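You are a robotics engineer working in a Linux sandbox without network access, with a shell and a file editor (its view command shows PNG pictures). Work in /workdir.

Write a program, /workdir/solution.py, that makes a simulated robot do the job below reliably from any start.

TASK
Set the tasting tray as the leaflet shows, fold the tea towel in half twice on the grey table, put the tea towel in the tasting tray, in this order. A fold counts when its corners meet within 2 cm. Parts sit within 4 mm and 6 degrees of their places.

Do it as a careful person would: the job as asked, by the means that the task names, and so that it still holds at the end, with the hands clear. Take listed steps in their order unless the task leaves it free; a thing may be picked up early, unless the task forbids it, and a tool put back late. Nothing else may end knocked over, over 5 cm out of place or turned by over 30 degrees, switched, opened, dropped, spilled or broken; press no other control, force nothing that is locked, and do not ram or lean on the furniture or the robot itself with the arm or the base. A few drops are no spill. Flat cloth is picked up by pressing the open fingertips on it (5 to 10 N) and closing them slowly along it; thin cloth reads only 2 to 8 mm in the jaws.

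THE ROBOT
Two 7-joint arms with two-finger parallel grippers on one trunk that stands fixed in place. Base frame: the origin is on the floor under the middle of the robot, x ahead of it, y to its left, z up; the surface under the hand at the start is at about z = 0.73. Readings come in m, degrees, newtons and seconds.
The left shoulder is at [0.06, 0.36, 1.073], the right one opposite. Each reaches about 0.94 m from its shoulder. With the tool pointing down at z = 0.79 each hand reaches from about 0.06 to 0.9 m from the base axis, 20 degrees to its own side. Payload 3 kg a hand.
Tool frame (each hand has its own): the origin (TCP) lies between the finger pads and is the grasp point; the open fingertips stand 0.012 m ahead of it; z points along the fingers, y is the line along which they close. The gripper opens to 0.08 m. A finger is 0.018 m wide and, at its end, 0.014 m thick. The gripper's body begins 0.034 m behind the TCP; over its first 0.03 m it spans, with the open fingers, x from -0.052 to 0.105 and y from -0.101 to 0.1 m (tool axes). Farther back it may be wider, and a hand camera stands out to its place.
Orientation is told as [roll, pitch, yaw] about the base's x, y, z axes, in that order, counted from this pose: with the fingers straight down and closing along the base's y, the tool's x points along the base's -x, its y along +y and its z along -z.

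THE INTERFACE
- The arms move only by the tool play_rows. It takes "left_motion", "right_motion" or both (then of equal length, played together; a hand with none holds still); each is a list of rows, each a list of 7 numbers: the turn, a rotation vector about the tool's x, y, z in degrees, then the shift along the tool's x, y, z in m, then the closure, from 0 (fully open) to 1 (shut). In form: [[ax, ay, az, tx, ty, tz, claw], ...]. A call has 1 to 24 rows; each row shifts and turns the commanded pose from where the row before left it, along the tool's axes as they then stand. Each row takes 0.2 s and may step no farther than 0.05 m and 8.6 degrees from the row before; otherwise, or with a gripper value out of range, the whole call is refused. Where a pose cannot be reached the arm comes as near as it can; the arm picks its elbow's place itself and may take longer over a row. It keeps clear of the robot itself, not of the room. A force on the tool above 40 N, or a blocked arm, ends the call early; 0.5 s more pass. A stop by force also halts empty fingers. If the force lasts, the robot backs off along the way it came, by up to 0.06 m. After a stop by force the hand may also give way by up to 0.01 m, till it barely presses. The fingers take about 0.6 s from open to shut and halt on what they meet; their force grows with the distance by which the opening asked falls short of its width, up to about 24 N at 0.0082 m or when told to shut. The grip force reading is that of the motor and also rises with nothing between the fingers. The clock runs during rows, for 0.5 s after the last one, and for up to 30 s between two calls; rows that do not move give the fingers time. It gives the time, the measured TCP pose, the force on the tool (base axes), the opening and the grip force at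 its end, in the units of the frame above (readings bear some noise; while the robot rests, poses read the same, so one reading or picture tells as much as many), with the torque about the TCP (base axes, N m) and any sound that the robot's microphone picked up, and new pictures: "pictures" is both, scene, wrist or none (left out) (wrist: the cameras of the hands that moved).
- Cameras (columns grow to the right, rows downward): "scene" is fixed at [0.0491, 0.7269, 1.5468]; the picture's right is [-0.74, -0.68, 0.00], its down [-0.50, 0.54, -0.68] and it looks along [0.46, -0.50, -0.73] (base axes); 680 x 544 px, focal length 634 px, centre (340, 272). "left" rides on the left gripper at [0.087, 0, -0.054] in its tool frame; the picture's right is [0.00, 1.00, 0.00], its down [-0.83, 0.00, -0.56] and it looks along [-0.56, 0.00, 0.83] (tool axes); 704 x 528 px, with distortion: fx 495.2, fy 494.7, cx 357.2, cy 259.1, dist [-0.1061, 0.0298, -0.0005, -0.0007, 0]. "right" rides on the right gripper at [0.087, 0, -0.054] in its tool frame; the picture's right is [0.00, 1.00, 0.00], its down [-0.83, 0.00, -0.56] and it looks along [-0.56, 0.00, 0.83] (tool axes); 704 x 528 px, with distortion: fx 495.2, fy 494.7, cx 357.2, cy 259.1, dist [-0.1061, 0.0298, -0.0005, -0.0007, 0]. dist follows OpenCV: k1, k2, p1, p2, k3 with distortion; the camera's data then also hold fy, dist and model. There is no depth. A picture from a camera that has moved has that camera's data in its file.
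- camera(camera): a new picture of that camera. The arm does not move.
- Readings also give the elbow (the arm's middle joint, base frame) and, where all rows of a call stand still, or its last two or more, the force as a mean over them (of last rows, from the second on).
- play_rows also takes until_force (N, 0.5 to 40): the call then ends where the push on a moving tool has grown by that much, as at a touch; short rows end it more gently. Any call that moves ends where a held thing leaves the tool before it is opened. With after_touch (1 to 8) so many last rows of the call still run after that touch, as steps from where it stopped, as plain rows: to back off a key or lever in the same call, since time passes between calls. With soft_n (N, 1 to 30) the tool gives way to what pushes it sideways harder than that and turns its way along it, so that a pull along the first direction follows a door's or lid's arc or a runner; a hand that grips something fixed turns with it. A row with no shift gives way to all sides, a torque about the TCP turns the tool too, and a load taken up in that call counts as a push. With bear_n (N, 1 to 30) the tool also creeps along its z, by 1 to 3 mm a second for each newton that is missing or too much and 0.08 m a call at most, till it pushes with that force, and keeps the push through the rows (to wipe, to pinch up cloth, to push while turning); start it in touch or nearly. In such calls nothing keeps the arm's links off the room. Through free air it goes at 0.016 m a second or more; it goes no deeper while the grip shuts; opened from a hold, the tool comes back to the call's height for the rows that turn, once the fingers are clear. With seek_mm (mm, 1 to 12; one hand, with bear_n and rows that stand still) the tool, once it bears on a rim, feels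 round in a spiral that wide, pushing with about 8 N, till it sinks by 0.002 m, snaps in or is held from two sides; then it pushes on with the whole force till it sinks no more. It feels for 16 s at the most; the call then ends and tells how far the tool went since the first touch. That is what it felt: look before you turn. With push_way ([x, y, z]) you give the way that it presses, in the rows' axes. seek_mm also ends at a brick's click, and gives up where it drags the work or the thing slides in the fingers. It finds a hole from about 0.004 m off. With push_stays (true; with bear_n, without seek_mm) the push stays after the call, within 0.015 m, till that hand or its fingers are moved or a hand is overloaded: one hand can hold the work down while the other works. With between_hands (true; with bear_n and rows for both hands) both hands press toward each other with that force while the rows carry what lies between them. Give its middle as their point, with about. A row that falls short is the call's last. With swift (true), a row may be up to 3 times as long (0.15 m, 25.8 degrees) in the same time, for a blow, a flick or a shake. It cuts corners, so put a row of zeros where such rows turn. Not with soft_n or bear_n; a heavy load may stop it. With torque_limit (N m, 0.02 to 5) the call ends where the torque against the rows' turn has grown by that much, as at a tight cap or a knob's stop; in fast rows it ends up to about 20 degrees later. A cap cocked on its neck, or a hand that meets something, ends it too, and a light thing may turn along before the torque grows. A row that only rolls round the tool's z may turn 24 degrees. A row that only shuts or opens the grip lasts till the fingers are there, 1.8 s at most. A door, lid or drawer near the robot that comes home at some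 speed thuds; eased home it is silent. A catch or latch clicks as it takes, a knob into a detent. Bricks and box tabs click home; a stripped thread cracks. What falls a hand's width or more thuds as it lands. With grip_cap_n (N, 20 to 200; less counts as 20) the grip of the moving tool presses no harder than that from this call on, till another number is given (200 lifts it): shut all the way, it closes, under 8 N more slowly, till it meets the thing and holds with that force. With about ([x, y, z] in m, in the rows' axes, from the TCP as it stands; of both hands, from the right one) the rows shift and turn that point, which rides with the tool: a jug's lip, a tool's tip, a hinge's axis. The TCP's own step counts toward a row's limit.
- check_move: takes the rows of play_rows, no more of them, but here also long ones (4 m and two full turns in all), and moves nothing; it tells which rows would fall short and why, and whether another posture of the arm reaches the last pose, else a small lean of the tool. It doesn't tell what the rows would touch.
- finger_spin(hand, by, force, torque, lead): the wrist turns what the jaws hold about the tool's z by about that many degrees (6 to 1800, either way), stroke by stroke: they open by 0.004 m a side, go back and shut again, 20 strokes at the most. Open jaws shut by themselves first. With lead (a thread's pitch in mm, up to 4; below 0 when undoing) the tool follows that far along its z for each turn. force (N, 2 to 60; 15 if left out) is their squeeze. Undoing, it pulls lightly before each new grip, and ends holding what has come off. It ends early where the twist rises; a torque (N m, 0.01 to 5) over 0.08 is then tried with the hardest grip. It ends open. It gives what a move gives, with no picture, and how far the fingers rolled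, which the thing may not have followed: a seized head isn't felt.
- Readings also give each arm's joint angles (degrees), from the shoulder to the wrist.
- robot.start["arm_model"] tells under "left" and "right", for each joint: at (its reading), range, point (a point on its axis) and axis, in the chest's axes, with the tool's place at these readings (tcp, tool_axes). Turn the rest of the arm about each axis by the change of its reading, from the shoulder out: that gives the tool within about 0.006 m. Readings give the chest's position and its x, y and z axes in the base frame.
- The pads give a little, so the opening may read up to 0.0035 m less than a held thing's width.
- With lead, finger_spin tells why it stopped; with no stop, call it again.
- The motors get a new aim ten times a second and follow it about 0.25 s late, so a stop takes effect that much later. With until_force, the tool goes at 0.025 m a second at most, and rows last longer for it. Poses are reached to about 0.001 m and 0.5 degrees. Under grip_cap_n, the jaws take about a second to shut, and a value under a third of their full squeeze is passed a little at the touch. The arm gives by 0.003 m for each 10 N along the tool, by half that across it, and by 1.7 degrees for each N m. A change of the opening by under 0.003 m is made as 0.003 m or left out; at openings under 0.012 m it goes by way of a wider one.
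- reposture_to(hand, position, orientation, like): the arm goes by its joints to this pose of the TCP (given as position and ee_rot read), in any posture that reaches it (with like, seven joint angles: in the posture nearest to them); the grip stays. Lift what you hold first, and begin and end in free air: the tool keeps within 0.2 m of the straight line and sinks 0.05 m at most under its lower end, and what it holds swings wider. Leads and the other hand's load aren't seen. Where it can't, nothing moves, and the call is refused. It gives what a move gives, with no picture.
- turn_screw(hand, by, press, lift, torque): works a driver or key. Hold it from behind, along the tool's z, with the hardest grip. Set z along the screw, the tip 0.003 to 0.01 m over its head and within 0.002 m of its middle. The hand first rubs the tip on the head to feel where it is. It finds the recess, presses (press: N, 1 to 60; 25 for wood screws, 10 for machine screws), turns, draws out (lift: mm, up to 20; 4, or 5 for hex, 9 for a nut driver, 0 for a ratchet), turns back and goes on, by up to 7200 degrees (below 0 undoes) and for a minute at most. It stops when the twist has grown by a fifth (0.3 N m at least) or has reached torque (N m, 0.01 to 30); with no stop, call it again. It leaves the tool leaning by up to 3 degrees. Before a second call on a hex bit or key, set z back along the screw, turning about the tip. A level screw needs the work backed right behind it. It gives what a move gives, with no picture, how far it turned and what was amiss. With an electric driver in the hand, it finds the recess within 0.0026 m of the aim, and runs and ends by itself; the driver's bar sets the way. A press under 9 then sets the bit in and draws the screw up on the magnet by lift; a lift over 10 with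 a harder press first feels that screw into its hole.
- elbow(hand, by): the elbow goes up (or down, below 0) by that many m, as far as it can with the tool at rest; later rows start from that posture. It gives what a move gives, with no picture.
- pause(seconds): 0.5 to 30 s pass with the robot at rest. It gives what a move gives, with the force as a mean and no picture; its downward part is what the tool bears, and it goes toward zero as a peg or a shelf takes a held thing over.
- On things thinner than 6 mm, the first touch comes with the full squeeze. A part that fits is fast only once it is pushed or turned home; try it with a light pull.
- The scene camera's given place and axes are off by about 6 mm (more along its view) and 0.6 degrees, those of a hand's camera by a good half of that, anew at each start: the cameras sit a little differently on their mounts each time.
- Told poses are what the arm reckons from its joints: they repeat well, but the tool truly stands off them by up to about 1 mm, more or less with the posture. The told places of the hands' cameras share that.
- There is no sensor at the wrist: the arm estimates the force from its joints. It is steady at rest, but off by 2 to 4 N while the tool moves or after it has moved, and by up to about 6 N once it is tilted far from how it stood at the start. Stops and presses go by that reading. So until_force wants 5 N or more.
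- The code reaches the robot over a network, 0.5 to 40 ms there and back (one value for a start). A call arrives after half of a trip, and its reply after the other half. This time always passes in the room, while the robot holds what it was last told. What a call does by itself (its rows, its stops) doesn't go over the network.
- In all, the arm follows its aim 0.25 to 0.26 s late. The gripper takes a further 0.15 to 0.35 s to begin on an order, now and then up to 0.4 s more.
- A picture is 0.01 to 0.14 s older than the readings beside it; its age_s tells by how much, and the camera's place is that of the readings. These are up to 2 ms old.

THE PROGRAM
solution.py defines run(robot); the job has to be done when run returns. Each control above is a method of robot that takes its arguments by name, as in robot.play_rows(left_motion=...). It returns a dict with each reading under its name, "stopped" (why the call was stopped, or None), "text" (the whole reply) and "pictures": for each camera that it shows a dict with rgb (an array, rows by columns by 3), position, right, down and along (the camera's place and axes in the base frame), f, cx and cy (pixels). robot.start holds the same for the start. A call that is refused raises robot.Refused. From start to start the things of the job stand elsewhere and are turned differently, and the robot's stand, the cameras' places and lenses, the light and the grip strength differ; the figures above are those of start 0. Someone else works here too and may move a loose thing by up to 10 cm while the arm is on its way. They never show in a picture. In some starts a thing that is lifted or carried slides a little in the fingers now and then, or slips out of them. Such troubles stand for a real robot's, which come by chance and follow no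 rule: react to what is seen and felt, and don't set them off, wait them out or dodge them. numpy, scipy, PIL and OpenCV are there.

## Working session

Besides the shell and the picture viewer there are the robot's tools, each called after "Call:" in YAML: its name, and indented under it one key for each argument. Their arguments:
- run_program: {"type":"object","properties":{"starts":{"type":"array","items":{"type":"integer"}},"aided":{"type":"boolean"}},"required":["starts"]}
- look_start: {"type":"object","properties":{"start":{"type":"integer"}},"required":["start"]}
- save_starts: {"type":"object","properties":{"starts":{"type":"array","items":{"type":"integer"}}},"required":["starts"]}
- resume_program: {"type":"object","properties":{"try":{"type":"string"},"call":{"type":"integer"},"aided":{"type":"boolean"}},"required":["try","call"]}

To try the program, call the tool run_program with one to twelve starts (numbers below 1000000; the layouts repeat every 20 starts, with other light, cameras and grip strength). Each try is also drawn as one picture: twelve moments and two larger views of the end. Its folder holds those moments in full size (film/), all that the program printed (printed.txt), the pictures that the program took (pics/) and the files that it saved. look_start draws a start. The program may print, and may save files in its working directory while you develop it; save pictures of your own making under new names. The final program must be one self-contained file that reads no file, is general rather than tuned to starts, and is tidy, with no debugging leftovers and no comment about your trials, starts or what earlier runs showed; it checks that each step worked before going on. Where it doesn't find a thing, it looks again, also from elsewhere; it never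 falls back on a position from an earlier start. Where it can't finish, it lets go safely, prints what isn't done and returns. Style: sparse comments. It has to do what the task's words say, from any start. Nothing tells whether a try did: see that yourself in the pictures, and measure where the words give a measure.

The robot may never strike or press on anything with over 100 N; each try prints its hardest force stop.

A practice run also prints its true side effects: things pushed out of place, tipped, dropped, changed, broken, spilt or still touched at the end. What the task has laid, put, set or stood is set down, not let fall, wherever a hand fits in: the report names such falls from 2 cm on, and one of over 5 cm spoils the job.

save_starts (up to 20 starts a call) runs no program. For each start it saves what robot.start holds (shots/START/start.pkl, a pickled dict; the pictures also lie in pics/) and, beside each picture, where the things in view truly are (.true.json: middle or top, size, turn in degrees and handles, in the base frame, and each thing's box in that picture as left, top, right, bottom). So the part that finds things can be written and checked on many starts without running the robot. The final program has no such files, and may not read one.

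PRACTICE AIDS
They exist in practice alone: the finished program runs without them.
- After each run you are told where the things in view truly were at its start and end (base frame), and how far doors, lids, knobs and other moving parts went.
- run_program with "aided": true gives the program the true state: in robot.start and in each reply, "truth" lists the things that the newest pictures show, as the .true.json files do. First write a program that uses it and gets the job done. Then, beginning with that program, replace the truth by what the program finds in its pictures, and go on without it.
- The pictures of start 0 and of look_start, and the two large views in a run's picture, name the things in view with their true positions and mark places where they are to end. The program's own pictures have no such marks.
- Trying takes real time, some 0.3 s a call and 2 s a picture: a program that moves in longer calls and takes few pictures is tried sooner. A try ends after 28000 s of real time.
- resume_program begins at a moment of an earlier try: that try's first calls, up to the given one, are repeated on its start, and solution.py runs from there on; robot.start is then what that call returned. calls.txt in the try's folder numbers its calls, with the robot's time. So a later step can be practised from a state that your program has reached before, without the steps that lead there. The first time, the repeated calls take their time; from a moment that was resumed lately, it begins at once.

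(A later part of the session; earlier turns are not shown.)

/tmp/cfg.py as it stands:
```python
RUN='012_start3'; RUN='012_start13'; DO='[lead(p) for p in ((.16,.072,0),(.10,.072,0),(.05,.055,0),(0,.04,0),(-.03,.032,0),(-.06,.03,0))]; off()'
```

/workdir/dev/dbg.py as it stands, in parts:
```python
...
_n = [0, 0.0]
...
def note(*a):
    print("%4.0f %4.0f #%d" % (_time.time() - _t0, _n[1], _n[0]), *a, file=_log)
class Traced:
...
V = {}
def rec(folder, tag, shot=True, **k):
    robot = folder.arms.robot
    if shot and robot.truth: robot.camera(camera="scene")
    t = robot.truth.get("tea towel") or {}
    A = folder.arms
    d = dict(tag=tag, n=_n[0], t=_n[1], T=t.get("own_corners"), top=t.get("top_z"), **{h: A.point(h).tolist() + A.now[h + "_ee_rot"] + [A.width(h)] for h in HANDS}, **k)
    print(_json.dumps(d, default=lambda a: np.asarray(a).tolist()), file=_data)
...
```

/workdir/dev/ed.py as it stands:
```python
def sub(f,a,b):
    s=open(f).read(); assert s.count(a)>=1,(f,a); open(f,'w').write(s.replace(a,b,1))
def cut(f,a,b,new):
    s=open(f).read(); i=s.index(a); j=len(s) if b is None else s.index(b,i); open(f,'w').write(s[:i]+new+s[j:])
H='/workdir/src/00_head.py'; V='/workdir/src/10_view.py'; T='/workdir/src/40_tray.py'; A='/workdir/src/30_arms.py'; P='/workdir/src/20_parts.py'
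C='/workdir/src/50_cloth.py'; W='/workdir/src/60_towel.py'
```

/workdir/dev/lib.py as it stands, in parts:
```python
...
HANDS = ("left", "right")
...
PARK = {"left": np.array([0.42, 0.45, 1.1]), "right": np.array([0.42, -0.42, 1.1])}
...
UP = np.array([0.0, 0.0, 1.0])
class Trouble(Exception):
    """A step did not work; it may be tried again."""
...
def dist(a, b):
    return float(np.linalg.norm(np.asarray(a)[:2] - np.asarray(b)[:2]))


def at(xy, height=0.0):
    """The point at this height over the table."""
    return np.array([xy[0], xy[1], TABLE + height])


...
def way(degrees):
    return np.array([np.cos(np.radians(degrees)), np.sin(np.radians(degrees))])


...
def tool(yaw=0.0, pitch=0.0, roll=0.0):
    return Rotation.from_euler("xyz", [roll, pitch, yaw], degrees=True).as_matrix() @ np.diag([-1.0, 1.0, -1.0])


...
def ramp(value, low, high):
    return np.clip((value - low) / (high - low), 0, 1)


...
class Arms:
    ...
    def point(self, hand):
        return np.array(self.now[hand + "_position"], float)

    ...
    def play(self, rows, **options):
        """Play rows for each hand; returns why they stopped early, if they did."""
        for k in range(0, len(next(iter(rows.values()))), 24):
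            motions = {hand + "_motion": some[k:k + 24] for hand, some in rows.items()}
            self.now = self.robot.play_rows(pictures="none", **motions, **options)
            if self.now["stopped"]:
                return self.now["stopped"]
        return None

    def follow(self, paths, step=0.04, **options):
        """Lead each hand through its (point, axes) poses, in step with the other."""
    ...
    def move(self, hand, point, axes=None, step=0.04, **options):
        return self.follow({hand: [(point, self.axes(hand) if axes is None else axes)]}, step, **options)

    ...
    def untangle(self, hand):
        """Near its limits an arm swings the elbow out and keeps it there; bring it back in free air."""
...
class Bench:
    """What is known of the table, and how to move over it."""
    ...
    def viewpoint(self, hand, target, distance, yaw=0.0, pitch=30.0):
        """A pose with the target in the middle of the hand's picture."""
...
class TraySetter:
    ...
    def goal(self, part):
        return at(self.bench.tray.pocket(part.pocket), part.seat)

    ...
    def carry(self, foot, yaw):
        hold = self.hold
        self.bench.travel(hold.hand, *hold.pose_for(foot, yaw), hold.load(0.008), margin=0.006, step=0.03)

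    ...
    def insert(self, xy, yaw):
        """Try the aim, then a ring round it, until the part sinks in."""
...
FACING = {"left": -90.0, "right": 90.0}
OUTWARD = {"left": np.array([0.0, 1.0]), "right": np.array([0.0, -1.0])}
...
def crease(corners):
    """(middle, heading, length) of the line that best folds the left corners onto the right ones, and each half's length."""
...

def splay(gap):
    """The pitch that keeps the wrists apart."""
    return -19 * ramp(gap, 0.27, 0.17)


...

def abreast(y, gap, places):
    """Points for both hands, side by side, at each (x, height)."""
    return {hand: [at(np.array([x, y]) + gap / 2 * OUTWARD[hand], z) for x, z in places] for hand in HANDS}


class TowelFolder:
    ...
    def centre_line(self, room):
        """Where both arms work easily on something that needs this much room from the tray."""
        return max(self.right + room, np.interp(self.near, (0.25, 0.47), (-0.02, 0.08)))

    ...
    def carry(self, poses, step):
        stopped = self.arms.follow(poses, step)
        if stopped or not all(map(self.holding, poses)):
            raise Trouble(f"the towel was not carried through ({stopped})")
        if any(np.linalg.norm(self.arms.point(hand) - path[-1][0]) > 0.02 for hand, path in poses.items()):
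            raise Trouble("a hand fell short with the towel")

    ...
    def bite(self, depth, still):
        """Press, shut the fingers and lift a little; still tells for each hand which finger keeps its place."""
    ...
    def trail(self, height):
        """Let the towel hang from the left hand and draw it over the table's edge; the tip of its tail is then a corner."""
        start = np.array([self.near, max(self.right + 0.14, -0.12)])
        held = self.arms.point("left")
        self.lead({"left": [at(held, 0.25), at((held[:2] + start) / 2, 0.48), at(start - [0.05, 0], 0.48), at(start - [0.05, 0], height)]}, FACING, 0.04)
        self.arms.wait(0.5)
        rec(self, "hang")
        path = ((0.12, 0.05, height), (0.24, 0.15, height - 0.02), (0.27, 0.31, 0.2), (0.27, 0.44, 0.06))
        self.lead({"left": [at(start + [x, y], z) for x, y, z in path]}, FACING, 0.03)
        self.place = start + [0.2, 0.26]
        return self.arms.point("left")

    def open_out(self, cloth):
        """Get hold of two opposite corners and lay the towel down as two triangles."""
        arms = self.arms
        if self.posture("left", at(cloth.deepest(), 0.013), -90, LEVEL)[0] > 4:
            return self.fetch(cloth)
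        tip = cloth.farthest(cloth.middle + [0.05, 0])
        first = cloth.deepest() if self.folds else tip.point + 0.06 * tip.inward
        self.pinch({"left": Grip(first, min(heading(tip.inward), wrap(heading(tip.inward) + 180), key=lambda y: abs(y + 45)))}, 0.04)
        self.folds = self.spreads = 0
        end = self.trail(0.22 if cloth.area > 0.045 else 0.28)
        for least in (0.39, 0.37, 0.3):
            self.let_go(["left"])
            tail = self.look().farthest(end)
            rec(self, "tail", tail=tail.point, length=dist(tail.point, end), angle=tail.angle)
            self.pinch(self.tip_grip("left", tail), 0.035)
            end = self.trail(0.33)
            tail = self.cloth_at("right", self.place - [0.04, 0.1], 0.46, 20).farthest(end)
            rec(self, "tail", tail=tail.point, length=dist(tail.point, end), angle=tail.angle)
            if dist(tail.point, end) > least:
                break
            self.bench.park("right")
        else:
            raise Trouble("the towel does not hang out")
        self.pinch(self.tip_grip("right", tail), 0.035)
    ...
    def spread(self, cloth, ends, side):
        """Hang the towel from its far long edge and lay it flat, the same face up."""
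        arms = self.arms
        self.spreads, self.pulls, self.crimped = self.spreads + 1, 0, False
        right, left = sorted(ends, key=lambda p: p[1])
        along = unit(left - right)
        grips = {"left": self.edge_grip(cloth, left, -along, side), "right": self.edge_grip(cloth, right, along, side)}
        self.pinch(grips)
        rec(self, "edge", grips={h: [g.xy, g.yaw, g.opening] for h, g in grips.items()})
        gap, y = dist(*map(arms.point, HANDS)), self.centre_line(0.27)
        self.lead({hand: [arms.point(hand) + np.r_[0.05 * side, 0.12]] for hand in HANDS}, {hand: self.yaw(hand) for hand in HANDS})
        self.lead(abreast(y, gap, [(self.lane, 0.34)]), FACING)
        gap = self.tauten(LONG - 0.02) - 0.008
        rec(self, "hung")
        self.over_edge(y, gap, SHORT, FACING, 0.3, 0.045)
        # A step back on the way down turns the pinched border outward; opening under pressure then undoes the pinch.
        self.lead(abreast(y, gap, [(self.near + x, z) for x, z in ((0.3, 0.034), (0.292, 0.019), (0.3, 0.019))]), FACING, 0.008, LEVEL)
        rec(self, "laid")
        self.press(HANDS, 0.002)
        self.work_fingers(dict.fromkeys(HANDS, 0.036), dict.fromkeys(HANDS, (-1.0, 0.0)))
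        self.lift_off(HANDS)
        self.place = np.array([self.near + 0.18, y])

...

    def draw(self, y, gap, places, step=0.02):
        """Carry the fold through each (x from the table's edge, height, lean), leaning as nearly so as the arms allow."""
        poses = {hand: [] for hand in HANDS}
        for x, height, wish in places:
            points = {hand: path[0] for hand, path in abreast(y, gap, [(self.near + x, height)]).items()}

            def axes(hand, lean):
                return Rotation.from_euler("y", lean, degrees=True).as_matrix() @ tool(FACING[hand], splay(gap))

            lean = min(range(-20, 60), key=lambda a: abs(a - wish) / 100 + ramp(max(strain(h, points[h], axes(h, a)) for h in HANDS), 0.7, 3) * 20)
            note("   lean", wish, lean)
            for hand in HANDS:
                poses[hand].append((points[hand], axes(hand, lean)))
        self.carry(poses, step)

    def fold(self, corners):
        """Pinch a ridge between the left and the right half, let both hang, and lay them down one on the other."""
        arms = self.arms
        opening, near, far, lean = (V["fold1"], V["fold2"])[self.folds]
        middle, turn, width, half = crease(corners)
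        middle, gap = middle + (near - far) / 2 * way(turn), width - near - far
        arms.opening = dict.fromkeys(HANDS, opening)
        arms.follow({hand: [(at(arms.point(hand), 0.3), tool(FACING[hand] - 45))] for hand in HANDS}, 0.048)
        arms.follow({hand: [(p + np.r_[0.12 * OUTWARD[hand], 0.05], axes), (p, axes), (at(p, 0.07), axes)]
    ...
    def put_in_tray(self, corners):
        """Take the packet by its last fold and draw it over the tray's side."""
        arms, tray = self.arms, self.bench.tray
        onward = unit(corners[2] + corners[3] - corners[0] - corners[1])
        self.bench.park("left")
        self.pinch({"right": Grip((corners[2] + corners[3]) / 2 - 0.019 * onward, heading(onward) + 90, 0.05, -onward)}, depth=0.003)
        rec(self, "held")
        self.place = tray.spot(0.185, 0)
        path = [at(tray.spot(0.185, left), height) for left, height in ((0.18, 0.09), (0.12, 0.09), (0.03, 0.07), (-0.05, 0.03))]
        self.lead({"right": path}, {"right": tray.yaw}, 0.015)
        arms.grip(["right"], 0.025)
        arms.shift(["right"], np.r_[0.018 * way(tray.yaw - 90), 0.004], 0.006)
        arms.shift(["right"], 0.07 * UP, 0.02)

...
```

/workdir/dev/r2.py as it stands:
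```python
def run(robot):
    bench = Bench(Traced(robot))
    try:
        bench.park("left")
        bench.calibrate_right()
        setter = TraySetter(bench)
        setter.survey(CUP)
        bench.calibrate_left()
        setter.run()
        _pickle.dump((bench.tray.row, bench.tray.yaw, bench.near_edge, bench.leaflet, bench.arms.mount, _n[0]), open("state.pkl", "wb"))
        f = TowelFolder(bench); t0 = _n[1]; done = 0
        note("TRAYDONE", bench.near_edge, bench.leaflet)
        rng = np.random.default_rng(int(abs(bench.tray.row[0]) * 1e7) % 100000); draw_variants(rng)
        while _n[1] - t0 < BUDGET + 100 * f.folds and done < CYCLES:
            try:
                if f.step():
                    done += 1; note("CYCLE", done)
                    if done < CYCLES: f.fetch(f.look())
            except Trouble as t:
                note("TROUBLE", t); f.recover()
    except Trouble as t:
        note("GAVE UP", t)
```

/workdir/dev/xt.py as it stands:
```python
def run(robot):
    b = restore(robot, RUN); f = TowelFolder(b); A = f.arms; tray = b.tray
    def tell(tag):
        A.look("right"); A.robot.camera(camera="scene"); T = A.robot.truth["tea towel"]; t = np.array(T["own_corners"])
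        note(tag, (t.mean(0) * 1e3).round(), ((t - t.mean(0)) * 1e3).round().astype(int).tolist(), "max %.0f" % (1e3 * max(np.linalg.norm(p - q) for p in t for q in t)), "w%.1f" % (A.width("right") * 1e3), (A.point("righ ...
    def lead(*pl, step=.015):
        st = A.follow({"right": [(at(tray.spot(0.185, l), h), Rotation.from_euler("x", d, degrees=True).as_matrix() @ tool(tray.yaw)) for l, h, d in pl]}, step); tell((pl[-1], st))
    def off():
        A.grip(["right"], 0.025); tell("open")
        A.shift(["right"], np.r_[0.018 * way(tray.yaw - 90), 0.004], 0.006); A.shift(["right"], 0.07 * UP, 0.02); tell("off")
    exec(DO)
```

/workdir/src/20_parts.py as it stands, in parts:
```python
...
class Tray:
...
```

```bash
cd /workdir
cat > /tmp/e.py <<'E'
import sys; sys.path.insert(0,'dev')
from ed import *
sub(W,'''for left, height in ((0.18, 0.09), (0.12, 0.09), (0.03, 0.07), (-0.05, 0.03))]''','''for left, height in V["over"]]''')
sub(W,'''np.r_[0.018 * way(tray.yaw - 90), 0.004], 0.006)''','''np.r_[0.012 * way(tray.yaw - 90), 0.006], 0.006)''')
sub(W,'''at(start - [0.05, 0], height)]}, FACING, 0.04)''','''at(start - [0.05, 0], height - 0.06)]}, FACING, 0.04)''')
sub(W,'''        path = ((0.12, 0.05, height), (0.24, 0.15, height - 0.02), (0.27, 0.31, 0.2), (0.27, 0.44, 0.06))''',
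'''        path = ((0.1, 0.02, height - 0.03), (0.32, 0.08, height), (0.31, 0.25, 0.75 * height), (0.29, 0.44, 0.06))''')
sub(W,"self.trail(0.22 if cloth.area > 0.045 else 0.28)","self.trail(0.27)")
sub(W,"self.trail(0.33)","self.trail(0.36)")
E
python3 /tmp/e.py; echo 'BUDGET=420; CYCLES=1; CHOICES=dict(fold1=[(.045,.007,.007,55)],fold2=[(.08,.007,.016,55)],rag=[.022],over=[((.16,.072),(.10,.072),(.05,.05),(0,.035),(-.05,.028))])' > /tmp/cfg.py; ./mk dev/dbg.py dev/r2.py /tmp/cfg.py
```

```text
(no output)
```

Call:
run_program:
  starts: [0,1,9,11,16,10]
  aided: true

```text
start 0: the program ran to its end; ended at 647 s after 393 calls; force stops 0; side effects: none; picture: runs/101_start0/film.png
truly, at the start (base frame, m): tasting cup middle [0.674, 0.085, 0.763], turned 1.0 degrees; infuser basket middle [0.557, -0.083, 0.757], turned -113.0 degrees; cup lid middle [0.757, -0.098, 0.743], turned 113.0 degrees; sand timer middle [0.636, -0.038, 0.772], turned -11.0 degrees; leaf caddy middle [0.549, 0.002, 0.753], turned -152.0 degrees; caddy lid middle [0.564, 0.078, 0.742], turned -95.0 degrees; tea towel middle [0.613, 0.258, 0.751], its own corners [[0.491, 0.207, 0.733], [0.583, 0.197, 0.731], [0.695, 0.37, 0.733], [0.676, 0.229, 0.745]], 19% lying open; grey table top [0.73, 0.065, 0.73], turned -90.0 degrees; tasting tray top [0.693, -0.265, 0.736], turned -90.0 degrees; tasting tray middle [0.645, -0.265, 0.744], turned -90.0 degrees; tasting tray leaflet middle [0.913, 0.095, 0.863], turned -90.0 degrees
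truly, at the end (base frame, m): tasting cup middle [0.508, -0.199, 0.769], turned -10.0 degrees; infuser basket middle [0.507, -0.199, 0.787], turned -93.0 degrees; cup lid middle [0.507, -0.199, 0.821], turned 113.0 degrees; sand timer middle [0.507, -0.273, 0.778], turned 69.0 degrees; tea towel middle [0.622, 0.093, 0.732], its own corners [[0.761, 0.317, 0.739], [0.471, 0.302, 0.731], [0.488, -0.14, 0.732], [0.776, -0.102, 0.739]], 96% lying open; grey table top [0.73, 0.065, 0.73], turned -90.0 degrees; tasting tray top [0.693, -0.265, 0.736], turned -90.0 degrees; tasting tray middle [0.645, -0.265, 0.744], turned -90.0 degrees; tasting tray leaflet middle [0.913, 0.095, 0.863], turned -90.0 degrees

start 1: the program ran to its end; ended at 555 s after 354 calls; force stops 0; side effects: none; picture: runs/101_start1/film.png
truly, at the start (base frame, m): tasting cup middle [0.392, -0.214, 0.763], turned -91.0 degrees; infuser basket middle [0.524, -0.198, 0.757], turned 56.0 degrees; cup lid middle [0.631, -0.24, 0.743], turned -111.0 degrees; sand timer middle [0.67, -0.133, 0.772], turned 125.0 degrees; leaf caddy middle [0.41, -0.024, 0.753], turned 70.0 degrees; caddy lid middle [0.506, -0.108, 0.742], turned -112.0 degrees; tea towel middle [0.532, 0.078, 0.75], its own corners [[0.41, 0.096, 0.734], [0.502, 0.036, 0.731], [0.659, 0.137, 0.732], [0.636, 0.188, 0.731]], 25% lying open; grey table top [0.63, -0.085, 0.73], turned -90.0 degrees; tasting tray top [0.593, -0.415, 0.736], turned -90.0 degrees; tasting tray middle [0.545, -0.415, 0.744], turned -90.0 degrees; tasting tray leaflet middle [0.824, -0.085, 0.863], turned -90.0 degrees
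truly, at the end (base frame, m): tasting cup middle [0.408, -0.349, 0.769], turned -91.0 degrees; infuser basket middle [0.408, -0.349, 0.787], turned 56.0 degrees; cup lid middle [0.408, -0.349, 0.821], turned -131.0 degrees; sand timer middle [0.407, -0.424, 0.778], turned 44.0 degrees; leaf caddy middle [0.406, -0.487, 0.759], turned 23.0 degrees; caddy lid middle [0.406, -0.486, 0.787], turned -42.0 degrees; tea towel middle [0.592, -0.415, 0.74], its own corners [[0.489, -0.337, 0.738], [0.491, -0.337, 0.741], [0.48, -0.355, 0.74], [0.496, -0.337, 0.737]], 26% lying open; grey table top [0.63, -0.085, 0.73], turned -90.0 degrees; tasting tray top [0.592, -0.415, 0.736], turned -90.0 degrees; tasting tray middle [0.544, -0.415, 0.744], turned -90.0 degrees; tasting tray leaflet middle [0.824, -0.085, 0.863], turned -90.0 degrees

start 9: the program ran to its end; ended at 639 s after 407 calls; force stops 0; side effects: none; picture: runs/101_start9/film.png
truly, at the start (base frame, m): tasting cup middle [0.57, -0.104, 0.763], turned 75.0 degrees; infuser basket middle [0.368, -0.138, 0.757], turned -12.0 degrees; cup lid middle [0.446, 0.068, 0.743], turned 147.0 degrees; sand timer middle [0.343, -0.036, 0.772], turned -84.0 degrees; leaf caddy middle [0.499, -0.022, 0.753], turned -93.0 degrees; caddy lid middle [0.552, 0.068, 0.742], turned -178.0 degrees; tea towel middle [0.487, 0.257, 0.752], its own corners [[0.349, 0.224, 0.731], [0.447, 0.19, 0.731], [0.59, 0.345, 0.731], [0.565, 0.367, 0.731]], 20% lying open; grey table top [0.58, 0.015, 0.73], turned -90.0 degrees; tasting tray top [0.543, -0.315, 0.736], turned -90.0 degrees; tasting tray middle [0.495, -0.315, 0.744], turned -90.0 degrees; tasting tray leaflet middle [0.774, 0.026, 0.863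], turned -91.0 degrees
truly, at the end (base frame, m): tasting cup middle [0.358, -0.249, 0.769], turned 75.0 degrees; infuser basket middle [0.358, -0.249, 0.787], turned 38.0 degrees; cup lid middle [0.359, -0.248, 0.821], turned 158.0 degrees; sand timer middle [0.358, -0.323, 0.778], turned -131.0 degrees; leaf caddy middle [0.357, -0.387, 0.759], turned -142.0 degrees; tea towel middle [0.462, 0.046, 0.732], its own corners [[0.327, -0.177, 0.739], [0.599, -0.163, 0.731], [0.609, 0.263, 0.731], [0.317, 0.264, 0.731]], 95% lying open; grey table top [0.58, 0.015, 0.73], turned -90.0 degrees; tasting tray top [0.543, -0.315, 0.736], turned -90.0 degrees; tasting tray middle [0.495, -0.315, 0.744], turned -90.0 degrees; tasting tray leaflet middle [0.774, 0.026, 0.863], turned -91.0 degrees; sample box leaflet middle [0.714, 0.015, 0.518], turned -90.0 degrees

start 11: the program ran to its end; ended at 691 s after 465 calls; force stops 2, the hardest at 40 N; side effects: none; picture: runs/101_start11/film.png
truly, at the start (base frame, m): tasting cup middle [0.281, -0.102, 0.763], turned -152.0 degrees; infuser basket middle [0.488, -0.138, 0.757], turned 121.0 degrees; cup lid middle [0.531, 0.077, 0.743], turned -125.0 degrees; sand timer middle [0.563, -0.105, 0.772], turned -10.0 degrees; leaf caddy middle [0.389, -0.101, 0.753], turned -117.0 degrees; caddy lid middle [0.45, -0.015, 0.742], turned 41.0 degrees; tea towel middle [0.442, 0.195, 0.749], its own corners [[0.313, 0.163, 0.731], [0.407, 0.144, 0.731], [0.556, 0.292, 0.731], [0.484, 0.206, 0.755]], 19% lying open; grey table top [0.53, 0.015, 0.73], turned -90.0 degrees; tasting tray top [0.493, -0.315, 0.736], turned -90.0 degrees; tasting tray middle [0.445, -0.315, 0.744], turned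 -90.0 degrees; tasting tray leaflet middle [0.72, 0.02, 0.863], turned -91.0 degrees
truly, at the end (base frame, m): tasting cup middle [0.307, -0.249, 0.769], turned -153.0 degrees; infuser basket middle [0.307, -0.249, 0.787], turned 140.0 degrees; cup lid middle [0.306, -0.248, 0.821], turned -125.0 degrees; sand timer middle [0.307, -0.323, 0.778], turned -50.0 degrees; leaf caddy middle [0.307, -0.387, 0.759], turned -154.0 degrees; caddy lid middle [0.308, -0.387, 0.787], turned 21.0 degrees; tea towel middle [0.499, 0.189, 0.739], its own corners [[0.442, 0.003, 0.731], [0.472, 0.049, 0.731], [0.484, 0.392, 0.771], [0.518, 0.169, 0.74]], 33% lying open; grey table top [0.53, 0.015, 0.73], turned -90.0 degrees; tasting tray top [0.492, -0.315, 0.736], turned -90.0 degrees

start 16: the program ran to its end; ended at 666 s after 424 calls; force stops 0; side effects: none; picture: runs/101_start16/film.png
truly, at the start (base frame, m): tasting cup middle [0.611, -0.022, 0.763], turned -112.0 degrees; infuser basket middle [0.639, -0.155, 0.757], turned 88.0 degrees; cup lid middle [0.737, -0.21, 0.743], turned 174.0 degrees; sand timer middle [0.731, -0.034, 0.772], turned 45.0 degrees; leaf caddy middle [0.529, -0.06, 0.753], turned -123.0 degrees; caddy lid middle [0.523, -0.197, 0.742], turned 136.0 degrees; tea towel middle [0.662, 0.213, 0.751], its own corners [[0.523, 0.188, 0.748], [0.612, 0.166, 0.731], [0.805, 0.265, 0.731], [0.673, 0.159, 0.755]], 22% lying open; grey table top [0.78, -0.035, 0.73], turned -90.0 degrees; tasting tray top [0.743, -0.365, 0.736], turned -90.0 degrees; tasting tray middle [0.695, -0.365, 0.744], turned -90.0 degrees
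truly, at the end (base frame, m): tasting cup middle [0.557, -0.299, 0.769], turned -112.0 degrees; infuser basket middle [0.557, -0.3, 0.787], turned 88.0 degrees; cup lid middle [0.557, -0.3, 0.821], turned -126.0 degrees; sand timer middle [0.559, -0.373, 0.778], turned -35.0 degrees; leaf caddy middle [0.559, -0.438, 0.759], turned -172.0 degrees; caddy lid middle [0.559, -0.438, 0.787], turned -123.0 degrees; tea towel middle [0.668, 0.071, 0.731], its own corners [[0.521, -0.153, 0.731], [0.817, -0.148, 0.731], [0.812, 0.296, 0.731], [0.523, 0.292, 0.731]], 99% lying open; grey table top [0.78, -0.035, 0.73], turned -90.0 degrees; tasting tray top [0.743, -0.365, 0.736], turned -90.0 degrees; tasting tray leaflet middle [0.979, -0.026, 0.863], turned -90.0 degrees; tasting tray middle [0.695, -0.365, 0.744], turned -90.0 degrees

start 10: the program ran to its end; ended at 644 s after 395 calls; force stops 2, the hardest at 40 N; side effects: none; picture: runs/101_start10/film.png
truly, at the start (base frame, m): tasting cup middle [0.517, -0.201, 0.763], turned 97.0 degrees; infuser basket middle [0.658, -0.103, 0.757], turned 104.0 degrees; cup lid middle [0.678, -0.198, 0.743], turned -150.0 degrees; sand timer middle [0.733, -0.061, 0.772], turned 48.0 degrees; leaf caddy middle [0.437, 0.041, 0.753], turned 37.0 degrees; caddy lid middle [0.521, -0.041, 0.742], turned -85.0 degrees; tea towel middle [0.586, 0.219, 0.749], its own corners [[0.465, 0.155, 0.731], [0.557, 0.153, 0.731], [0.699, 0.324, 0.731], [0.644, 0.186, 0.731]], 20% lying open; grey table top [0.68, -0.035, 0.73], turned -90.0 degrees; tasting tray top [0.643, -0.365, 0.736], turned -90.0 degrees; tasting tray middle [0.595, -0.365, 0.744], turned -90.0 degrees; tasting tray leaflet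 middle [0.874, -0.035, 0.863], turned -90.0 degrees
truly, at the end (base frame, m): tasting cup middle [0.459, -0.299, 0.769], turned 136.0 degrees; infuser basket middle [0.458, -0.3, 0.787], turned 114.0 degrees; cup lid middle [0.459, -0.3, 0.821], turned -149.0 degrees; sand timer middle [0.459, -0.374, 0.778], turned -32.0 degrees; leaf caddy middle [0.458, -0.438, 0.759], turned -14.0 degrees; caddy lid middle [0.458, -0.438, 0.787], turned -15.0 degrees; tea towel middle [0.462, 0.121, 0.735], its own corners [[0.393, 0.359, 0.742], [0.598, 0.207, 0.741], [0.39, -0.129, 0.748], [0.612, 0.02, 0.737]], 55% lying open; grey table top [0.68, -0.035, 0.73], turned -90.0 degrees; tasting tray top [0.643, -0.365, 0.736], turned -90.0 degrees; tasting tray middle [0.595, -0.365, 0.744], turned -90.0 degrees
```

```bash
cd /workdir; cat > lg <<'E'
#!/bin/bash
# lg RUN [pattern]: towel part of the logs
cd /workdir; for d in runs/${1}_start*; do echo "== $d"; sed -n '/TRAYDONE/,$p' $d/log.txt | grep -E "${2:-LOOK|TROUBLE|GAVE|span|halted}" | cut -c6-190 | sed 's/area //; s/True //; s/\. / /g; s/\.\]/]/g; s/ o[01]\...//'; grep -c TROUBLE <(sed '/TRAYDONE/,$d' $d/log.txt); done
E
chmod +x lg; ./lg 101
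```

```text
== runs/101_start0
 226 #185 LOOK 0 0.0248 [293  89 237  57] [244 300] rag 60 T[[491,207,3],[583,197,1],[695,370,3],[676,229,15]] S261/261
 319 #229   span 0.412 0.519 [0.003, 0.0025]
 339 #238 LOOK 0 0.0392 [ 15 412 193 526] [418 524] rag 21 T[[465,-39,1],[548,101,19],[457,482,7],[513,250,1]] S521/521
 401 #270 TROUBLE the right hand did not arrive (None)
 416 #279 LOOK 0 0.0562 [ 11 418 190 503] [417 508] rag 64 T[[729,488,29],[737,323,1],[622,14,1],[781,105,9]] S487/486
 554 #343   span 0.388 0.486 [0.0022, 0.0021]
 569 #351 LOOK 0 0.0793 [  5 424 291 536] [427 536] rag 43 T[[489,476,33],[619,296,16],[468,-48,5],[689,128,9]] S525/524
 600 #365   span 0.392 0.411 [0.0025, 0.0024]
 626 #381 LOOK 0 0.1280 [297 439 275 445] [514 539] rag 13 T[[761,312,8],[470,302,1],[485,-137,1],[765,-97,9]] S527/527
0
== runs/101_start1
 225 #186 LOOK 0 0.0326 [255 119 302  52] [285 290] rag 39 T[[410,96,4],[502,36,1],[659,137,2],[636,188,1]] S252/252
 289 #218 TROUBLE the right hand did not arrive (None)
 303 #225 LOOK 0 0.0564 [  9 425 239 480] [426 484] rag 57 T[[437,-46,2],[656,-19,1],[630,393,29],[689,148,18]] S480/480
 332 #239   span 0.389 0.41 [0.0017, 0.0027]
 359 #255 LOOK 0 0.1265 [289 435 292 442] [519 533] rag 8 T[[365,-219,1],[657,-205,1],[660,225,3],[369,222,1]] S533/533
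 385 #270 LOOK 0 0.1266 [294 435 290 439] [515 535] rag 10 T[[365,-215,1],[658,-206,1],[664,228,1],[374,224,1]] S534/534
 410 #283 LOOK 0 0.1297 [297 441 295 443] [529 535] rag 8 T[[365,-215,1],[661,-212,1],[663,230,1],[371,231,1]] S536/536
 457 #306 LOOK 1 0.0657 [222 299 222 297] [372 370] rag 8 T[[353,-147,1],[353,150,1],[354,149,3],[359,-143,3]] S297/297
 503 #329 LOOK 2 0.0335 [146 225 150 225] [271 268] rag 6 T[[378,-101,2],[378,-98,5],[383,-101,6],[383,-96,1]] S7/7
 528 #339 LOOK 2 0.0334 [228 148 221 151] [268 272] rag 6 T[[467,-118,2],[470,-118,4],[467,-123,6],[471,-122,1]] S6/6
 554 #354 LOOK 2 0.0336 [240 151 210 154] [275 267] rag 14 T[[489,-337,8],[491,-337,11],[480,-355,10],[496,-337,7]] S24/24
0
== runs/101_start10
 229 #187 LOOK 0 0.0263 [264 141 251 189] [236 359] rag 57 T[[465,155,1],[557,153,1],[699,324,1],[644,186,1]] S289/289
 328 #231   span 0.395 0.485 [0.0032, 0.0028]
 344 #239 LOOK 0 0.0625 [269 371  10 510] [511 375] rag 60 T[[411,-130,1],[559,21,1],[386,345,46],[547,164,2]] S478/476
 373 #253   span 0.357 0.376 [0.0032, 0.0028]
 391 #264   halted [0.028, 0.028]
 400 #269 LOOK 0 0.1000 [276 390 282 375] [443 502] rag 35 T[[421,-176,11],[702,-167,1],[731,209,10],[471,147,5]] S494/494
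 425 #283   span 0.357 0.397 [0.0018, 0.0024]
 451 #299 LOOK 0 0.1253 [283 419 288 446] [518 518] rag 8 T[[426,-209,10],[711,-175,1],[683,224,1],[402,236,1]] S514/514
 479 #314 LOOK 0 0.1259 [287 423 290 445] [517 525] rag 8 T[[422,-200,10],[712,-178,1],[704,229,1],[415,244,1]] S516/516
 502 #327 LOOK 0 0.1274 [289 427 294 446] [525 525] rag 7 T[[421,-198,11],[713,-182,1],[703,230,1],[414,247,1]] S523/523
 530 #338 TROUBLE a hand fell short with the towel
 546 #346 LOOK 1 0.0702 [294 206 286 269] [364 383] rag 40 T[[429,-117,11],[707,-54,1],[699,151,1],[406,150,1]] S381/380
 635 #390   span 0.409 0.495 [0.0028, 0.0024]
0
== runs/101_start11
 262 #251 LOOK 0 0.0246 [298 101 257  42] [263 305] rag 48 T[[313,163,1],[407,144,1],[556,292,1],[484,206,25]] S275/275
 351 #295   span 0.394 0.474 [0.0044, 0.0027]
 366 #302 LOOK 0 0.0483 [ 56 358 220 436] [366 457] rag 44 T[[350,-45,5],[460,124,1],[371,405,15],[361,255,18]] S451/450
 434 #334 TROUBLE the right hand did not arrive (None)
 445 #341 LOOK 0 0.0460 [ 93 433  15 496] [498 434] rag 114 T[[497,428,34],[612,192,12],[391,-46,3],[411,31,19]] S487/486
 527 #383 TROUBLE the towel is not in the fingers
 539 #391 LOOK 0 0.0348 [ 38 419  90 472] [438 459] rag 80 T[[519,406,47],[515,263,1],[351,-10,18],[425,98,1]] S450/449
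 603 #422 TROUBLE the right hand did not arrive (None)
 615 #429 LOOK 0 0.0428 [ 46 385 132 466] [426 433] rag 51 T[[347,-3,8],[496,10,1],[510,376,42],[573,296,1]] S414/413
 683 #461 TROUBLE the right hand did not arrive (None)
1
== runs/101_start16
 226 #200 LOOK 0 0.0289 [177 103 240 210] [212 293] rag 47 T[[523,188,18],[612,166,1],[805,265,1],[673,159,25]] S293/292
 318 #244   span 0.415 0.49 [0.0026, 0.0082]
 333 #252 LOOK 0 0.0754 [239 217 243 505] [395 422] rag 54 T[[511,-126,11],[693,39,1],[539,381,9],[724,242,1]] S508/508
 424 #295   span 0.442 0.528 [0.0021, 0.0034]
 439 #303 LOOK 0 0.0580 [  8 403 270 507] [406 509] rag 17 T[[494,-142,10],[704,18,1],[516,379,28],[649,153,1]] S522/521
 469 #317   span 0.368 0.389 [0.0026, 0.0024]
 494 #333 LOOK 0 0.1044 [295 425 289 343] [433 524] rag 27 T[[519,-140,1],[811,-126,1],[804,289,19],[585,127,3]] S515/515
 518 #347   span 0.386 0.414 [0.0019, 0.0024]
 544 #363 LOOK 0 0.1243 [271 436 290 443] [516 526] rag 10 T[[518,-157,1],[810,-139,1],[788,302,2],[521,288,1]] S533/533
 571 #378 LOOK 0 0.1258 [289 442 291 439] [516 538] rag 12 T[[519,-152,1],[812,-140,1],[809,300,1],[525,289,1]] S537/537
 594 #391 LOOK 0 0.1291 [293 445 295 442] [530 535] rag 8 T[[521,-153,1],[817,-148,1],[812,296,1],[523,292,1]] S535/535
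 606 #395 TROUBLE the hands did not reach the fold
 619 #401 LOOK 0 0.1293 [292 446 294 442] [529 535] rag 8 T[[521,-153,1],[817,-148,1],[812,296,1],[523,292,1]] S535/535
 631 #405 TROUBLE the hands did not reach the fold
 646 #414 LOOK 0 0.1296 [294 446 294 443] [529 536] rag 8 T[[521,-153,1],[817,-148,1],[812,296,1],[523,292,1]] S535/535
 658 #418 TROUBLE the fingers did not reach the towel
0
== runs/101_start9
 208 #182 LOOK 0 0.0259 [116 282  48 262] [281 283] rag 24 T[[349,224,1],[447,190,1],[590,345,1],[565,367,1]] S270/270
 299 #226   span 0.397 0.5 [0.0022, 0.0028]
 314 #233 LOOK 0 0.0743 [272 219 251 478] [401 427] rag 57 T[[350,-74,5],[547,82,1],[333,406,1],[574,290,4]] S480/480
 340 #247   span 0.4 0.418 [0.0022, 0.0025]
 365 #263 LOOK 0 0.1214 [293 418 243 442] [505 508] rag 22 T[[586,-155,1],[356,-154,12],[314,280,1],[608,280,2]] S513/513
 393 #274 TROUBLE the towel is not in the fingers
 409 #284 LOOK 0 0.1217 [277 439 247 441] [519 505] rag 21 T[[586,-151,1],[349,-146,12],[329,290,1],[607,282,1]] S510/510
 433 #298   span 0.41 0.419 [0.0025, 0.002]
 458 #314 LOOK 0 0.1157 [294 444 237 442] [512 519] rag 15 T[[546,-160,2],[340,-157,12],[315,279,1],[609,278,1]] S512/511
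 547 #357   span 0.399 0.439 [0.0028, 0.0034]
 566 #365 LOOK 0 0.0808 [276 363 111 421] [445 413] rag 26 T[[396,10,3],[420,-48,1],[596,296,1],[340,372,9]] S428/428
 591 #379   span 0.357 0.387 [0.0025, 0.0028]
 618 #395 LOOK 0 0.1232 [293 418 263 442] [499 524] rag 9 T[[328,-178,9],[588,-156,1],[608,263,1],[313,265,1]] S522/522
0
```

```bash
cd /workdir; t() { awk -v a=$2 -v b=$3 '{n=substr($1,2)+0} n>=a && n<=b' runs/101_start$1/trace.txt | sed 's/play_rows //; s/ {}//' | cut -c1-${4:-260}; echo; }; t 0 267 270; t 1 215 218; t 11 331 334; t 10 335 338 420; t 16 392 395 420; t 16 415 418 420; for s in 0 1 11; do grep " tip right" runs/101_start$s/log.txt; done
```

```text
#267 391.0 camera {'camera': 'scene'} 
#268 396.4 L[24 [289.9 352.9  71.7] c1.00] p[0.7231 0.2725 0.9603] r[  0.4   0.2 -89.9] f[ 0.1 -1.   1.1] w0.0033 g24 
#269 398.6 L[8 [152. -16. 168.] c1.00] p[0.7076 0.4243 0.7922] r[  0.3   0.3 -90. ] f[ 0.3 -0.6  0. ] w0.0033 g24 
#270 401.4 R[12 [-184.8  518.2   -2.9] c0.00] p[0.5073 0.0518 1.0846] r[-0.4  8.7 17.3] f[ 1.   0.3 -1.4] w0.0800 g0  right hand out of reach, approached as far as the arm can: row 11 (row 11: the arm would meet the other arm; short by 0.027 m and 1.0 degrees)

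#215 278.9 camera {'camera': 'scene'} 
#216 284.3 L[24 [288.9 356.9  71.5] c1.00] p[0.6175 0.1691 0.9568] r[ -0.1  -0.3 -90. ] f[-0.3  0.4  1.2] w0.0025 g40 
#217 286.4 L[8 [152. -16. 168.] c1.00] p[0.6011 0.3206 0.788 ] r[ -0.1  -0.3 -90. ] f[ 1.  -0.2  2.6] w0.0025 g40 
#218 289.2 R[10 [-150.7  444.6  -52.5] c0.00] p[0.5018 0.0391 1.0998] r[ 0.2 25.2 19.4] f[ 1.4 -1.5 -0.4] w0.0800 g0  right hand out of reach, approached as far as the arm can: row 10 (row 10: the arm would meet the other arm; short by 0.013 m and 1.0 degrees)

#331 423.5 camera {'camera': 'scene'} 
#332 428.9 L[24 [289.7 355.4  72.2] c1.00] p[0.5246 0.2185 0.9563] r[ -0.1  -0.2 -90.2] f[-1.8 -1.4  1.3] w0.0034 g6  stops so far: 1, the hardest at 40 N
#333 431.0 L[8 [152. -16. 168.] c1.00] p[0.5084 0.37   0.7868] r[ -0.2  -0.3 -90.2] f[-1.2 -0.8  0.5] w0.0034 g6  stops so far: 1, the hardest at 40 N
#334 433.8 R[11 [-67.6 517.3 -26.3] c0.00] p[0.4121 0.0149 1.0997] r[-0.6 20.6 16.3] f[-0.6  0.7  0.4] w0.0796 g0  right hand out of reach, approached as far as the arm can: row 10 (row 10: the arm would meet the other arm; short by 0.042 m and 3.0 degrees) st

#335 526.4 L[1 [0. 0. 0.] c1.00] p[0.7023 0.0293 0.7442] r[  -0.2    0.2 -178.4] f[0.2 0.  5.9] w0.0024 g10 R[1 [0. 0. 0.] c1.00] p[0.4246 0.0239 0.7437] r[ 0.  -0.2  1.4] f[-1.2  0.7  9.9] w0.0028 g7  stops so far: 3, the hardest at 40 N
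#336 528.0 L[5 [  0.1  -0.1 -20. ] c1.00] p[0.7008 0.0301 0.7597] r[  -0.3    0.  -178.5] f[-1.9  1.8 -1.6] w0.0024 g11 R[5 [ -0.1   0.  -20. ] c1.00] p[0.4237 0.0237 0.76  ] r[-0.1 -0.1  1.4] f[-1.  -0.3 -0.5] w0.0028 g7  stops so far: 3, the hardest at 40 N
#337 528.0 camera {'camera': 'scene'} 
#338 529.6 L[12 [   0.    -0.1 -233.6] c1.00] p[0.7013 0.0304 0.8573] r[  -0.1    0.  -178.6] f[-0.4 -1.6 -2.3] w0.0024 g11 R[12 [   0.8   -0.4 -233.3] c1.00] p[0.4236 0.0242 0.8529] r[-0.1 -0.1  1.4] f[-0.5 -1.1  0.7] w0.0028 g8  right hand out of reach, approached as far as the arm can: row 5 (row 5: the arm would meet the other arm; short by 0.004 m and 0.0 degrees) stops so far: 3, the hardest at 40 N

#392 598.9 L[17 [ -9.8   3.7 107.1] c0.44] p[0.5844 0.0687 1.0295] r[   0.    -0.4 -135.4] f[1.  1.2 2.3] w0.0450 g0 R[17 [ 0.  -0.1 69.8] c0.44] p[ 0.4211 -0.4213  1.0294] r[-0.1  0.1 45.1] f[2.  0.5 0.5] w0.0446 g0 
#393 603.1 L[18 [249.6 101.  228.5] c0.44] p[0.8085 0.1371 0.9554] r[  -0.1   -0.3 -179.4] f[-0.5  0.3  1.3] w0.0450 g0 R[18 [-249.1  406.1  228.9] c0.44] p[0.5289 0.0109 0.9564] r[-0.3 -0.1  0. ] f[ 1.7 -1.  -0.1] w0.0446 g0 stopped in row 14 (left hand): the arm was blocked (arm near the other arm); the commanded pose is now the measured one stops so far: 1
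#394 605.0 L[11 [  0.7  64.3 191.3] c0.44] p[0.809  0.1182 0.8998] r[  -0.1   -0.2 -179.4] f[ 0.1 -0.5  0.6] w0.0450 g0 R[11 [ -0.2  61.9 192.2] c0.44] p[0.53   0.0279 0.8991] r[-0.3 -0.2  0. ] f[ 1.2 -0.7 -0.7] w0.0446 g0 stopped in row 5 (left hand): the arm was blocked (arm near the other arm); the commanded pose is now the measured one stops so far: 2
#395 605.9 L[8 [  0.   45.3 135.8] c0.44] p[0.8094 0.1169 0.8904] r[  -0.1   -0.2 -179.4] f[1.2 1.9 0.5] w0.0450 g0 R[8 [  1.   44.7 135. ] c0.44] p[0.5297 0.0313 0.8896] r[-0.3 -0.2  0.1] f[ 2.1 -0.3 -0.6] w0.0446 g0 stopped in row 2 (left hand): the arm was blocked (arm near the other arm); the commanded pose is now the measured one stops so far: 3

#415 650.6 L[17 [ -9.9   3.8 106. ] c0.44] p[0.5886 0.0684 1.0309] r[   0.    -0.1 -135.2] f[1.5 0.2 1.6] w0.0450 g0 R[17 [-0.1 -0.  71.1] c0.44] p[ 0.4193 -0.4188  1.0297] r[-0.1 -0.1 45.2] f[ 1.6 -0.6  0. ] w0.0446 g0  stops so far: 3
#416 655.5 L[18 [246.5  99.6 230.7] c0.44] p[0.8105 0.0752 0.7993] r[  -0.1    0.  -179.6] f[2.  1.2 1.4] w0.0450 g0 R[18 [-250.4  403.   229.8] c0.44] p[0.5308 0.0714 0.7999] r[ 0.  -0.1  0. ] f[ 0.6 -2.   0.1] w0.0446 g0  stops so far: 3
#417 657.5 L[2 [-0.8  2.3 35.3] c0.44] p[0.8087 0.074  0.774 ] r[  0.2   0.4 179.9] f[0.5 1.  2.2] w0.0450 g0 R[2 [ 0.7  1.2 35.9] c0.44] p[0.5304 0.0733 0.7645] r[ 0.  -0.1  0. ] f[ 0.7 -0.3  0. ] w0.0446 g0  left hand out of reach, approached as far as the arm can: row 2 (row 2: joint 2 at its end (1 is at the shoulder); short by 0.01 m and 0.0 degrees) stops so far: 3
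#418 658.4 L[11 [-0.3 -0.1 40. ] c0.44] p[0.8088 0.0739 0.7728] r[  0.2   0.5 180. ] f[0.3 1.1 1.3] w0.0450 g0 {'until_force': 8}  left hand out of reach, approached as far as the arm can: row 2 (row 2: the arm would meet the other arm; short by 0.004 m and 0.0 degrees) stops so far: 3

 346  292 #219   tip right [598.   6.] 69 18
 695  533 #333   tip right [621.  27.] 120 55
 392  328 #285   tip right [529. -42.] 75 57
 696  509 #375   tip right [358. -16.] 81 9
```

```bash
cd /workdir; cat > /tmp/e.py <<'E'
import sys; sys.path.insert(0,'dev')
from ed import *
cut(W,'def splay(gap):','def abreast(','''def splay(middle, gap):
    """The pitch of each hand that keeps the wrists apart, and the right one clear of the left forearm."""
    apart = ramp(gap, 0.27, 0.17)
    return {"left": -19 * apart, "right": -19 * max(apart, ramp(middle[0], 0.42, 0.52))}


def pair(middle, gap, pitches, stages):
    """Both hands on one ridge, cameras outward, at each (height, way from the right hand to the left)."""
    paths = {hand: [] for hand in HANDS}
    for height, turn in stages:
        for hand, yaw in (("left", turn - 180), ("right", turn)):
            paths[hand].append((at(np.asarray(middle) - gap / 2 * way(yaw), height), tool(yaw, pitches[hand])))
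    return paths


''')
sub(W,"def draw(self, y, gap, places, step=0.02):","def draw(self, y, gap, pitches, places, step=0.02):")
sub(W,"tool(FACING[hand], splay(gap))\n","tool(FACING[hand], pitches[hand])\n")
sub(W,'''            note("   lean", wish, lean)\n''','')
cut(W,'    def fold(self, corners):','        rec(self, "laid")\n        self.place, self.lined_up','''    def straddle(self, goal):
        """Bring both hands in low from their own sides, to just over the crease."""
        arms = self.arms
        arms.follow({hand: [(at(arms.point(hand), 0.3), tool(FACING[hand] - 45))] for hand in HANDS}, 0.048)
        arms.follow({hand: [(p + np.r_[0.1 * OUTWARD[hand], 0.16], axes), (p + np.r_[0.08 * OUTWARD[hand], 0.04], axes), (p + 0.02 * UP, axes)]
                     for hand, [(p, axes)] in goal.items()})
        for _ in range(2):
            if not arms.follow(goal, 0.02) and all(np.linalg.norm(arms.point(hand) - goal[hand][0][0]) < 0.002 for hand in HANDS):
                return
        raise Trouble("the hands did not reach the fold")

    def fold(self, corners):
        """Pinch a ridge between the left and the right half, let both hang, and lay them down one on the other."""
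        arms = self.arms
        opening, near, far, lean = (V["fold1"], V["fold2"])[self.folds]
        middle, turn, width, half = crease(corners)
        middle, gap = middle + (near - far) / 2 * way(turn), width - near - far
        pitches = splay(middle, gap)
        arms.opening = dict.fromkeys(HANDS, opening)
        self.straddle(pair(middle, gap, pitches, [(0.034, turn)]))
        self.bite(0.004, dict.fromkeys(HANDS, (0.0, 0.0)))
        rec(self, "held")
        self.folds += 1
        gap = dist(*map(arms.point, HANDS)) + 0.001
        y = self.centre_line(0.14 + gap / 2)
        self.carry(pair(middle, gap, pitches, [(0.09, turn + 8), (half + 0.045, turn + 22)]), 0.02)
        self.carry(pair((middle[0], (y + middle[1]) / 2), gap, pitches, [(half + 0.05, 55), (half + 0.05, 90)]), 0.03)
        rec(self, "hung")
        self.draw(y, gap, pitches, [(-0.04, half + 0.045, 0), (-0.04, half - 0.035, lean)])
        self.draw(y, gap, pitches, [(0.03, half * 0.58, lean), (half * 0.62, 0.08, lean), (half - 0.015, 0.08, lean)])
        self.draw(y, gap, pitches, [(half + 0.015, 0.06, 0.8 * lean), (half + 0.03, 0.04, 0.58 * lean)], 0.01)
''')
E
python3 /tmp/e.py; cat > dev/xu.py <<'E'
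def run(robot):
    b = Bench(Traced(robot)); A = b.arms
    b.tray = Tray(np.array([.557, -.365]), 0.); f = TowelFolder(b)
    for x, y, gap, turn in CASES:
        for h in HANDS:
            A.move(h, A.point(h) + np.r_[.1 * OUTWARD[h], .05]); A.move(h, PARK[h], tool()); A.untangle(h)
        A.move("left", *b.viewpoint("left", at((x + .05, y)), .52), step=.048)
        middle = np.array([x, y]); P = splay(middle, gap); A.opening = dict.fromkeys(HANDS, .045); n0 = _n[0]
        try:
            f.straddle(pair(middle, gap, P, [(0.034, turn)]))
            out = []
            for st in ([(.016, turn)], [(0.09, turn + 8), (.265, turn + 22)], [(.27, 55), (.27, 90)]):
                g = pair(middle, gap, P, st); s = A.follow(g, .03)
                out.append((s and s[:40], [round(np.linalg.norm(A.point(h) - g[h][-1][0]) * 1e3) for h in HANDS], "reach" in A.now["text"]))
            note(x, y, gap, turn, n0, out)
        except Trouble as t: note(x, y, gap, turn, n0, t)
E
./rx dev/xu.py "CASES=[(.665,.075,.28,0),(.665,.075,.28,-4),(.635,.075,.28,0),(.635,.04,.28,0),(.615,.06,.28,0),(.615,.11,.28,0),(.615,.11,.28,-4),(.565,.03,.28,-3),(.515,.06,.28,-3),(.465,.06,.28,-3),(.415,.06,.28,-3),(.605,.08,.2,-3),(.555,.12,.2,-3),(.355,.07,.2,-3)]"; grep -n "class Tray" -A8 src/20_parts.py
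```

```text
61:class Tray:
62-    row: np.ndarray   # middle of the row of pockets
63-    yaw: float
64-
65-    def spot(self, ahead, left):
66-        return self.row + ahead * way(self.yaw) + left * way(self.yaw + 90)
67-
68-    def pocket(self, k):
69-        return self.spot(0, POCKETS[k][0])
```

Call:
resume_program:
  try: "101_start16"
  call: 2
  aided: true

```text
start 16: the program crashed; ended at 3 s after 0 calls; force stops 0; side effects: none; picture: runs/102_start16/film.png
truly, at the start (base frame, m): tasting cup middle [0.611, -0.022, 0.763], turned -112.0 degrees; infuser basket middle [0.639, -0.155, 0.757], turned 88.0 degrees; cup lid middle [0.737, -0.21, 0.743], turned 174.0 degrees; sand timer middle [0.731, -0.034, 0.772], turned 45.0 degrees; leaf caddy middle [0.529, -0.06, 0.753], turned -123.0 degrees; caddy lid middle [0.523, -0.197, 0.742], turned 136.0 degrees; tea towel middle [0.662, 0.213, 0.751], its own corners [[0.523, 0.188, 0.748], [0.612, 0.166, 0.731], [0.805, 0.265, 0.731], [0.673, 0.159, 0.755]], 22% lying open; grey table top [0.78, -0.035, 0.73], turned -90.0 degrees; tasting tray top [0.743, -0.365, 0.736], turned -90.0 degrees; tasting tray middle [0.695, -0.365, 0.744], turned -90.0 degrees
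truly, at the end (base frame, m): tasting cup middle [0.611, -0.022, 0.763], turned -112.0 degrees; infuser basket middle [0.639, -0.155, 0.757], turned 88.0 degrees; cup lid middle [0.737, -0.21, 0.743], turned 174.0 degrees; sand timer middle [0.731, -0.034, 0.772], turned 45.0 degrees; leaf caddy middle [0.529, -0.06, 0.753], turned -123.0 degrees; caddy lid middle [0.523, -0.197, 0.742], turned 136.0 degrees; tea towel middle [0.662, 0.213, 0.751], its own corners [[0.523, 0.188, 0.748], [0.612, 0.166, 0.731], [0.805, 0.265, 0.731], [0.673, 0.159, 0.755]], 22% lying open; grey table top [0.78, -0.035, 0.73], turned -90.0 degrees; tasting tray top [0.743, -0.365, 0.736], turned -90.0 degrees; tasting tray middle [0.695, -0.365, 0.744], turned -90.0 degrees
Traceback (most recent call last):
  File "solution.py", line 1842, in run
    b = Bench(Traced(robot)); A = b.arms
  File "solution.py", line 619, in __init__
    self.arms = Arms(robot)
                ~~~~^^^^^^^
  File "solution.py", line 525, in __init__
    self.lens = {h: np.linalg.inv(frame(*self.pose(h))) @ camera_frame(self.now["pictures"][h]) for h in HANDS}
                                                                       ~~~~~~~~~~~~~~~~~~~~^^^
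KeyError: 'left'
```

```bash
cd /workdir; cut -c1-200 runs/102_start16/log.txt; cat runs/102_start16/printed.txt | tail -5;  grep -o "^#[0-9]*\|[a-z]* hand out of reach.*\|stopped in.*" runs/102_start16/trace.txt | grep -B1 -v "^#" | grep -v "^--" | paste - - | cut -c1-200
```

```text
                ~~~~^^^^^^^
  File "solution.py", line 525, in __init__
    self.lens = {h: np.linalg.inv(frame(*self.pose(h))) @ camera_frame(self.now["pictures"][h]) for h in HANDS}
                                                                       ~~~~~~~~~~~~~~~~~~~~^^^
KeyError: 'left'
```

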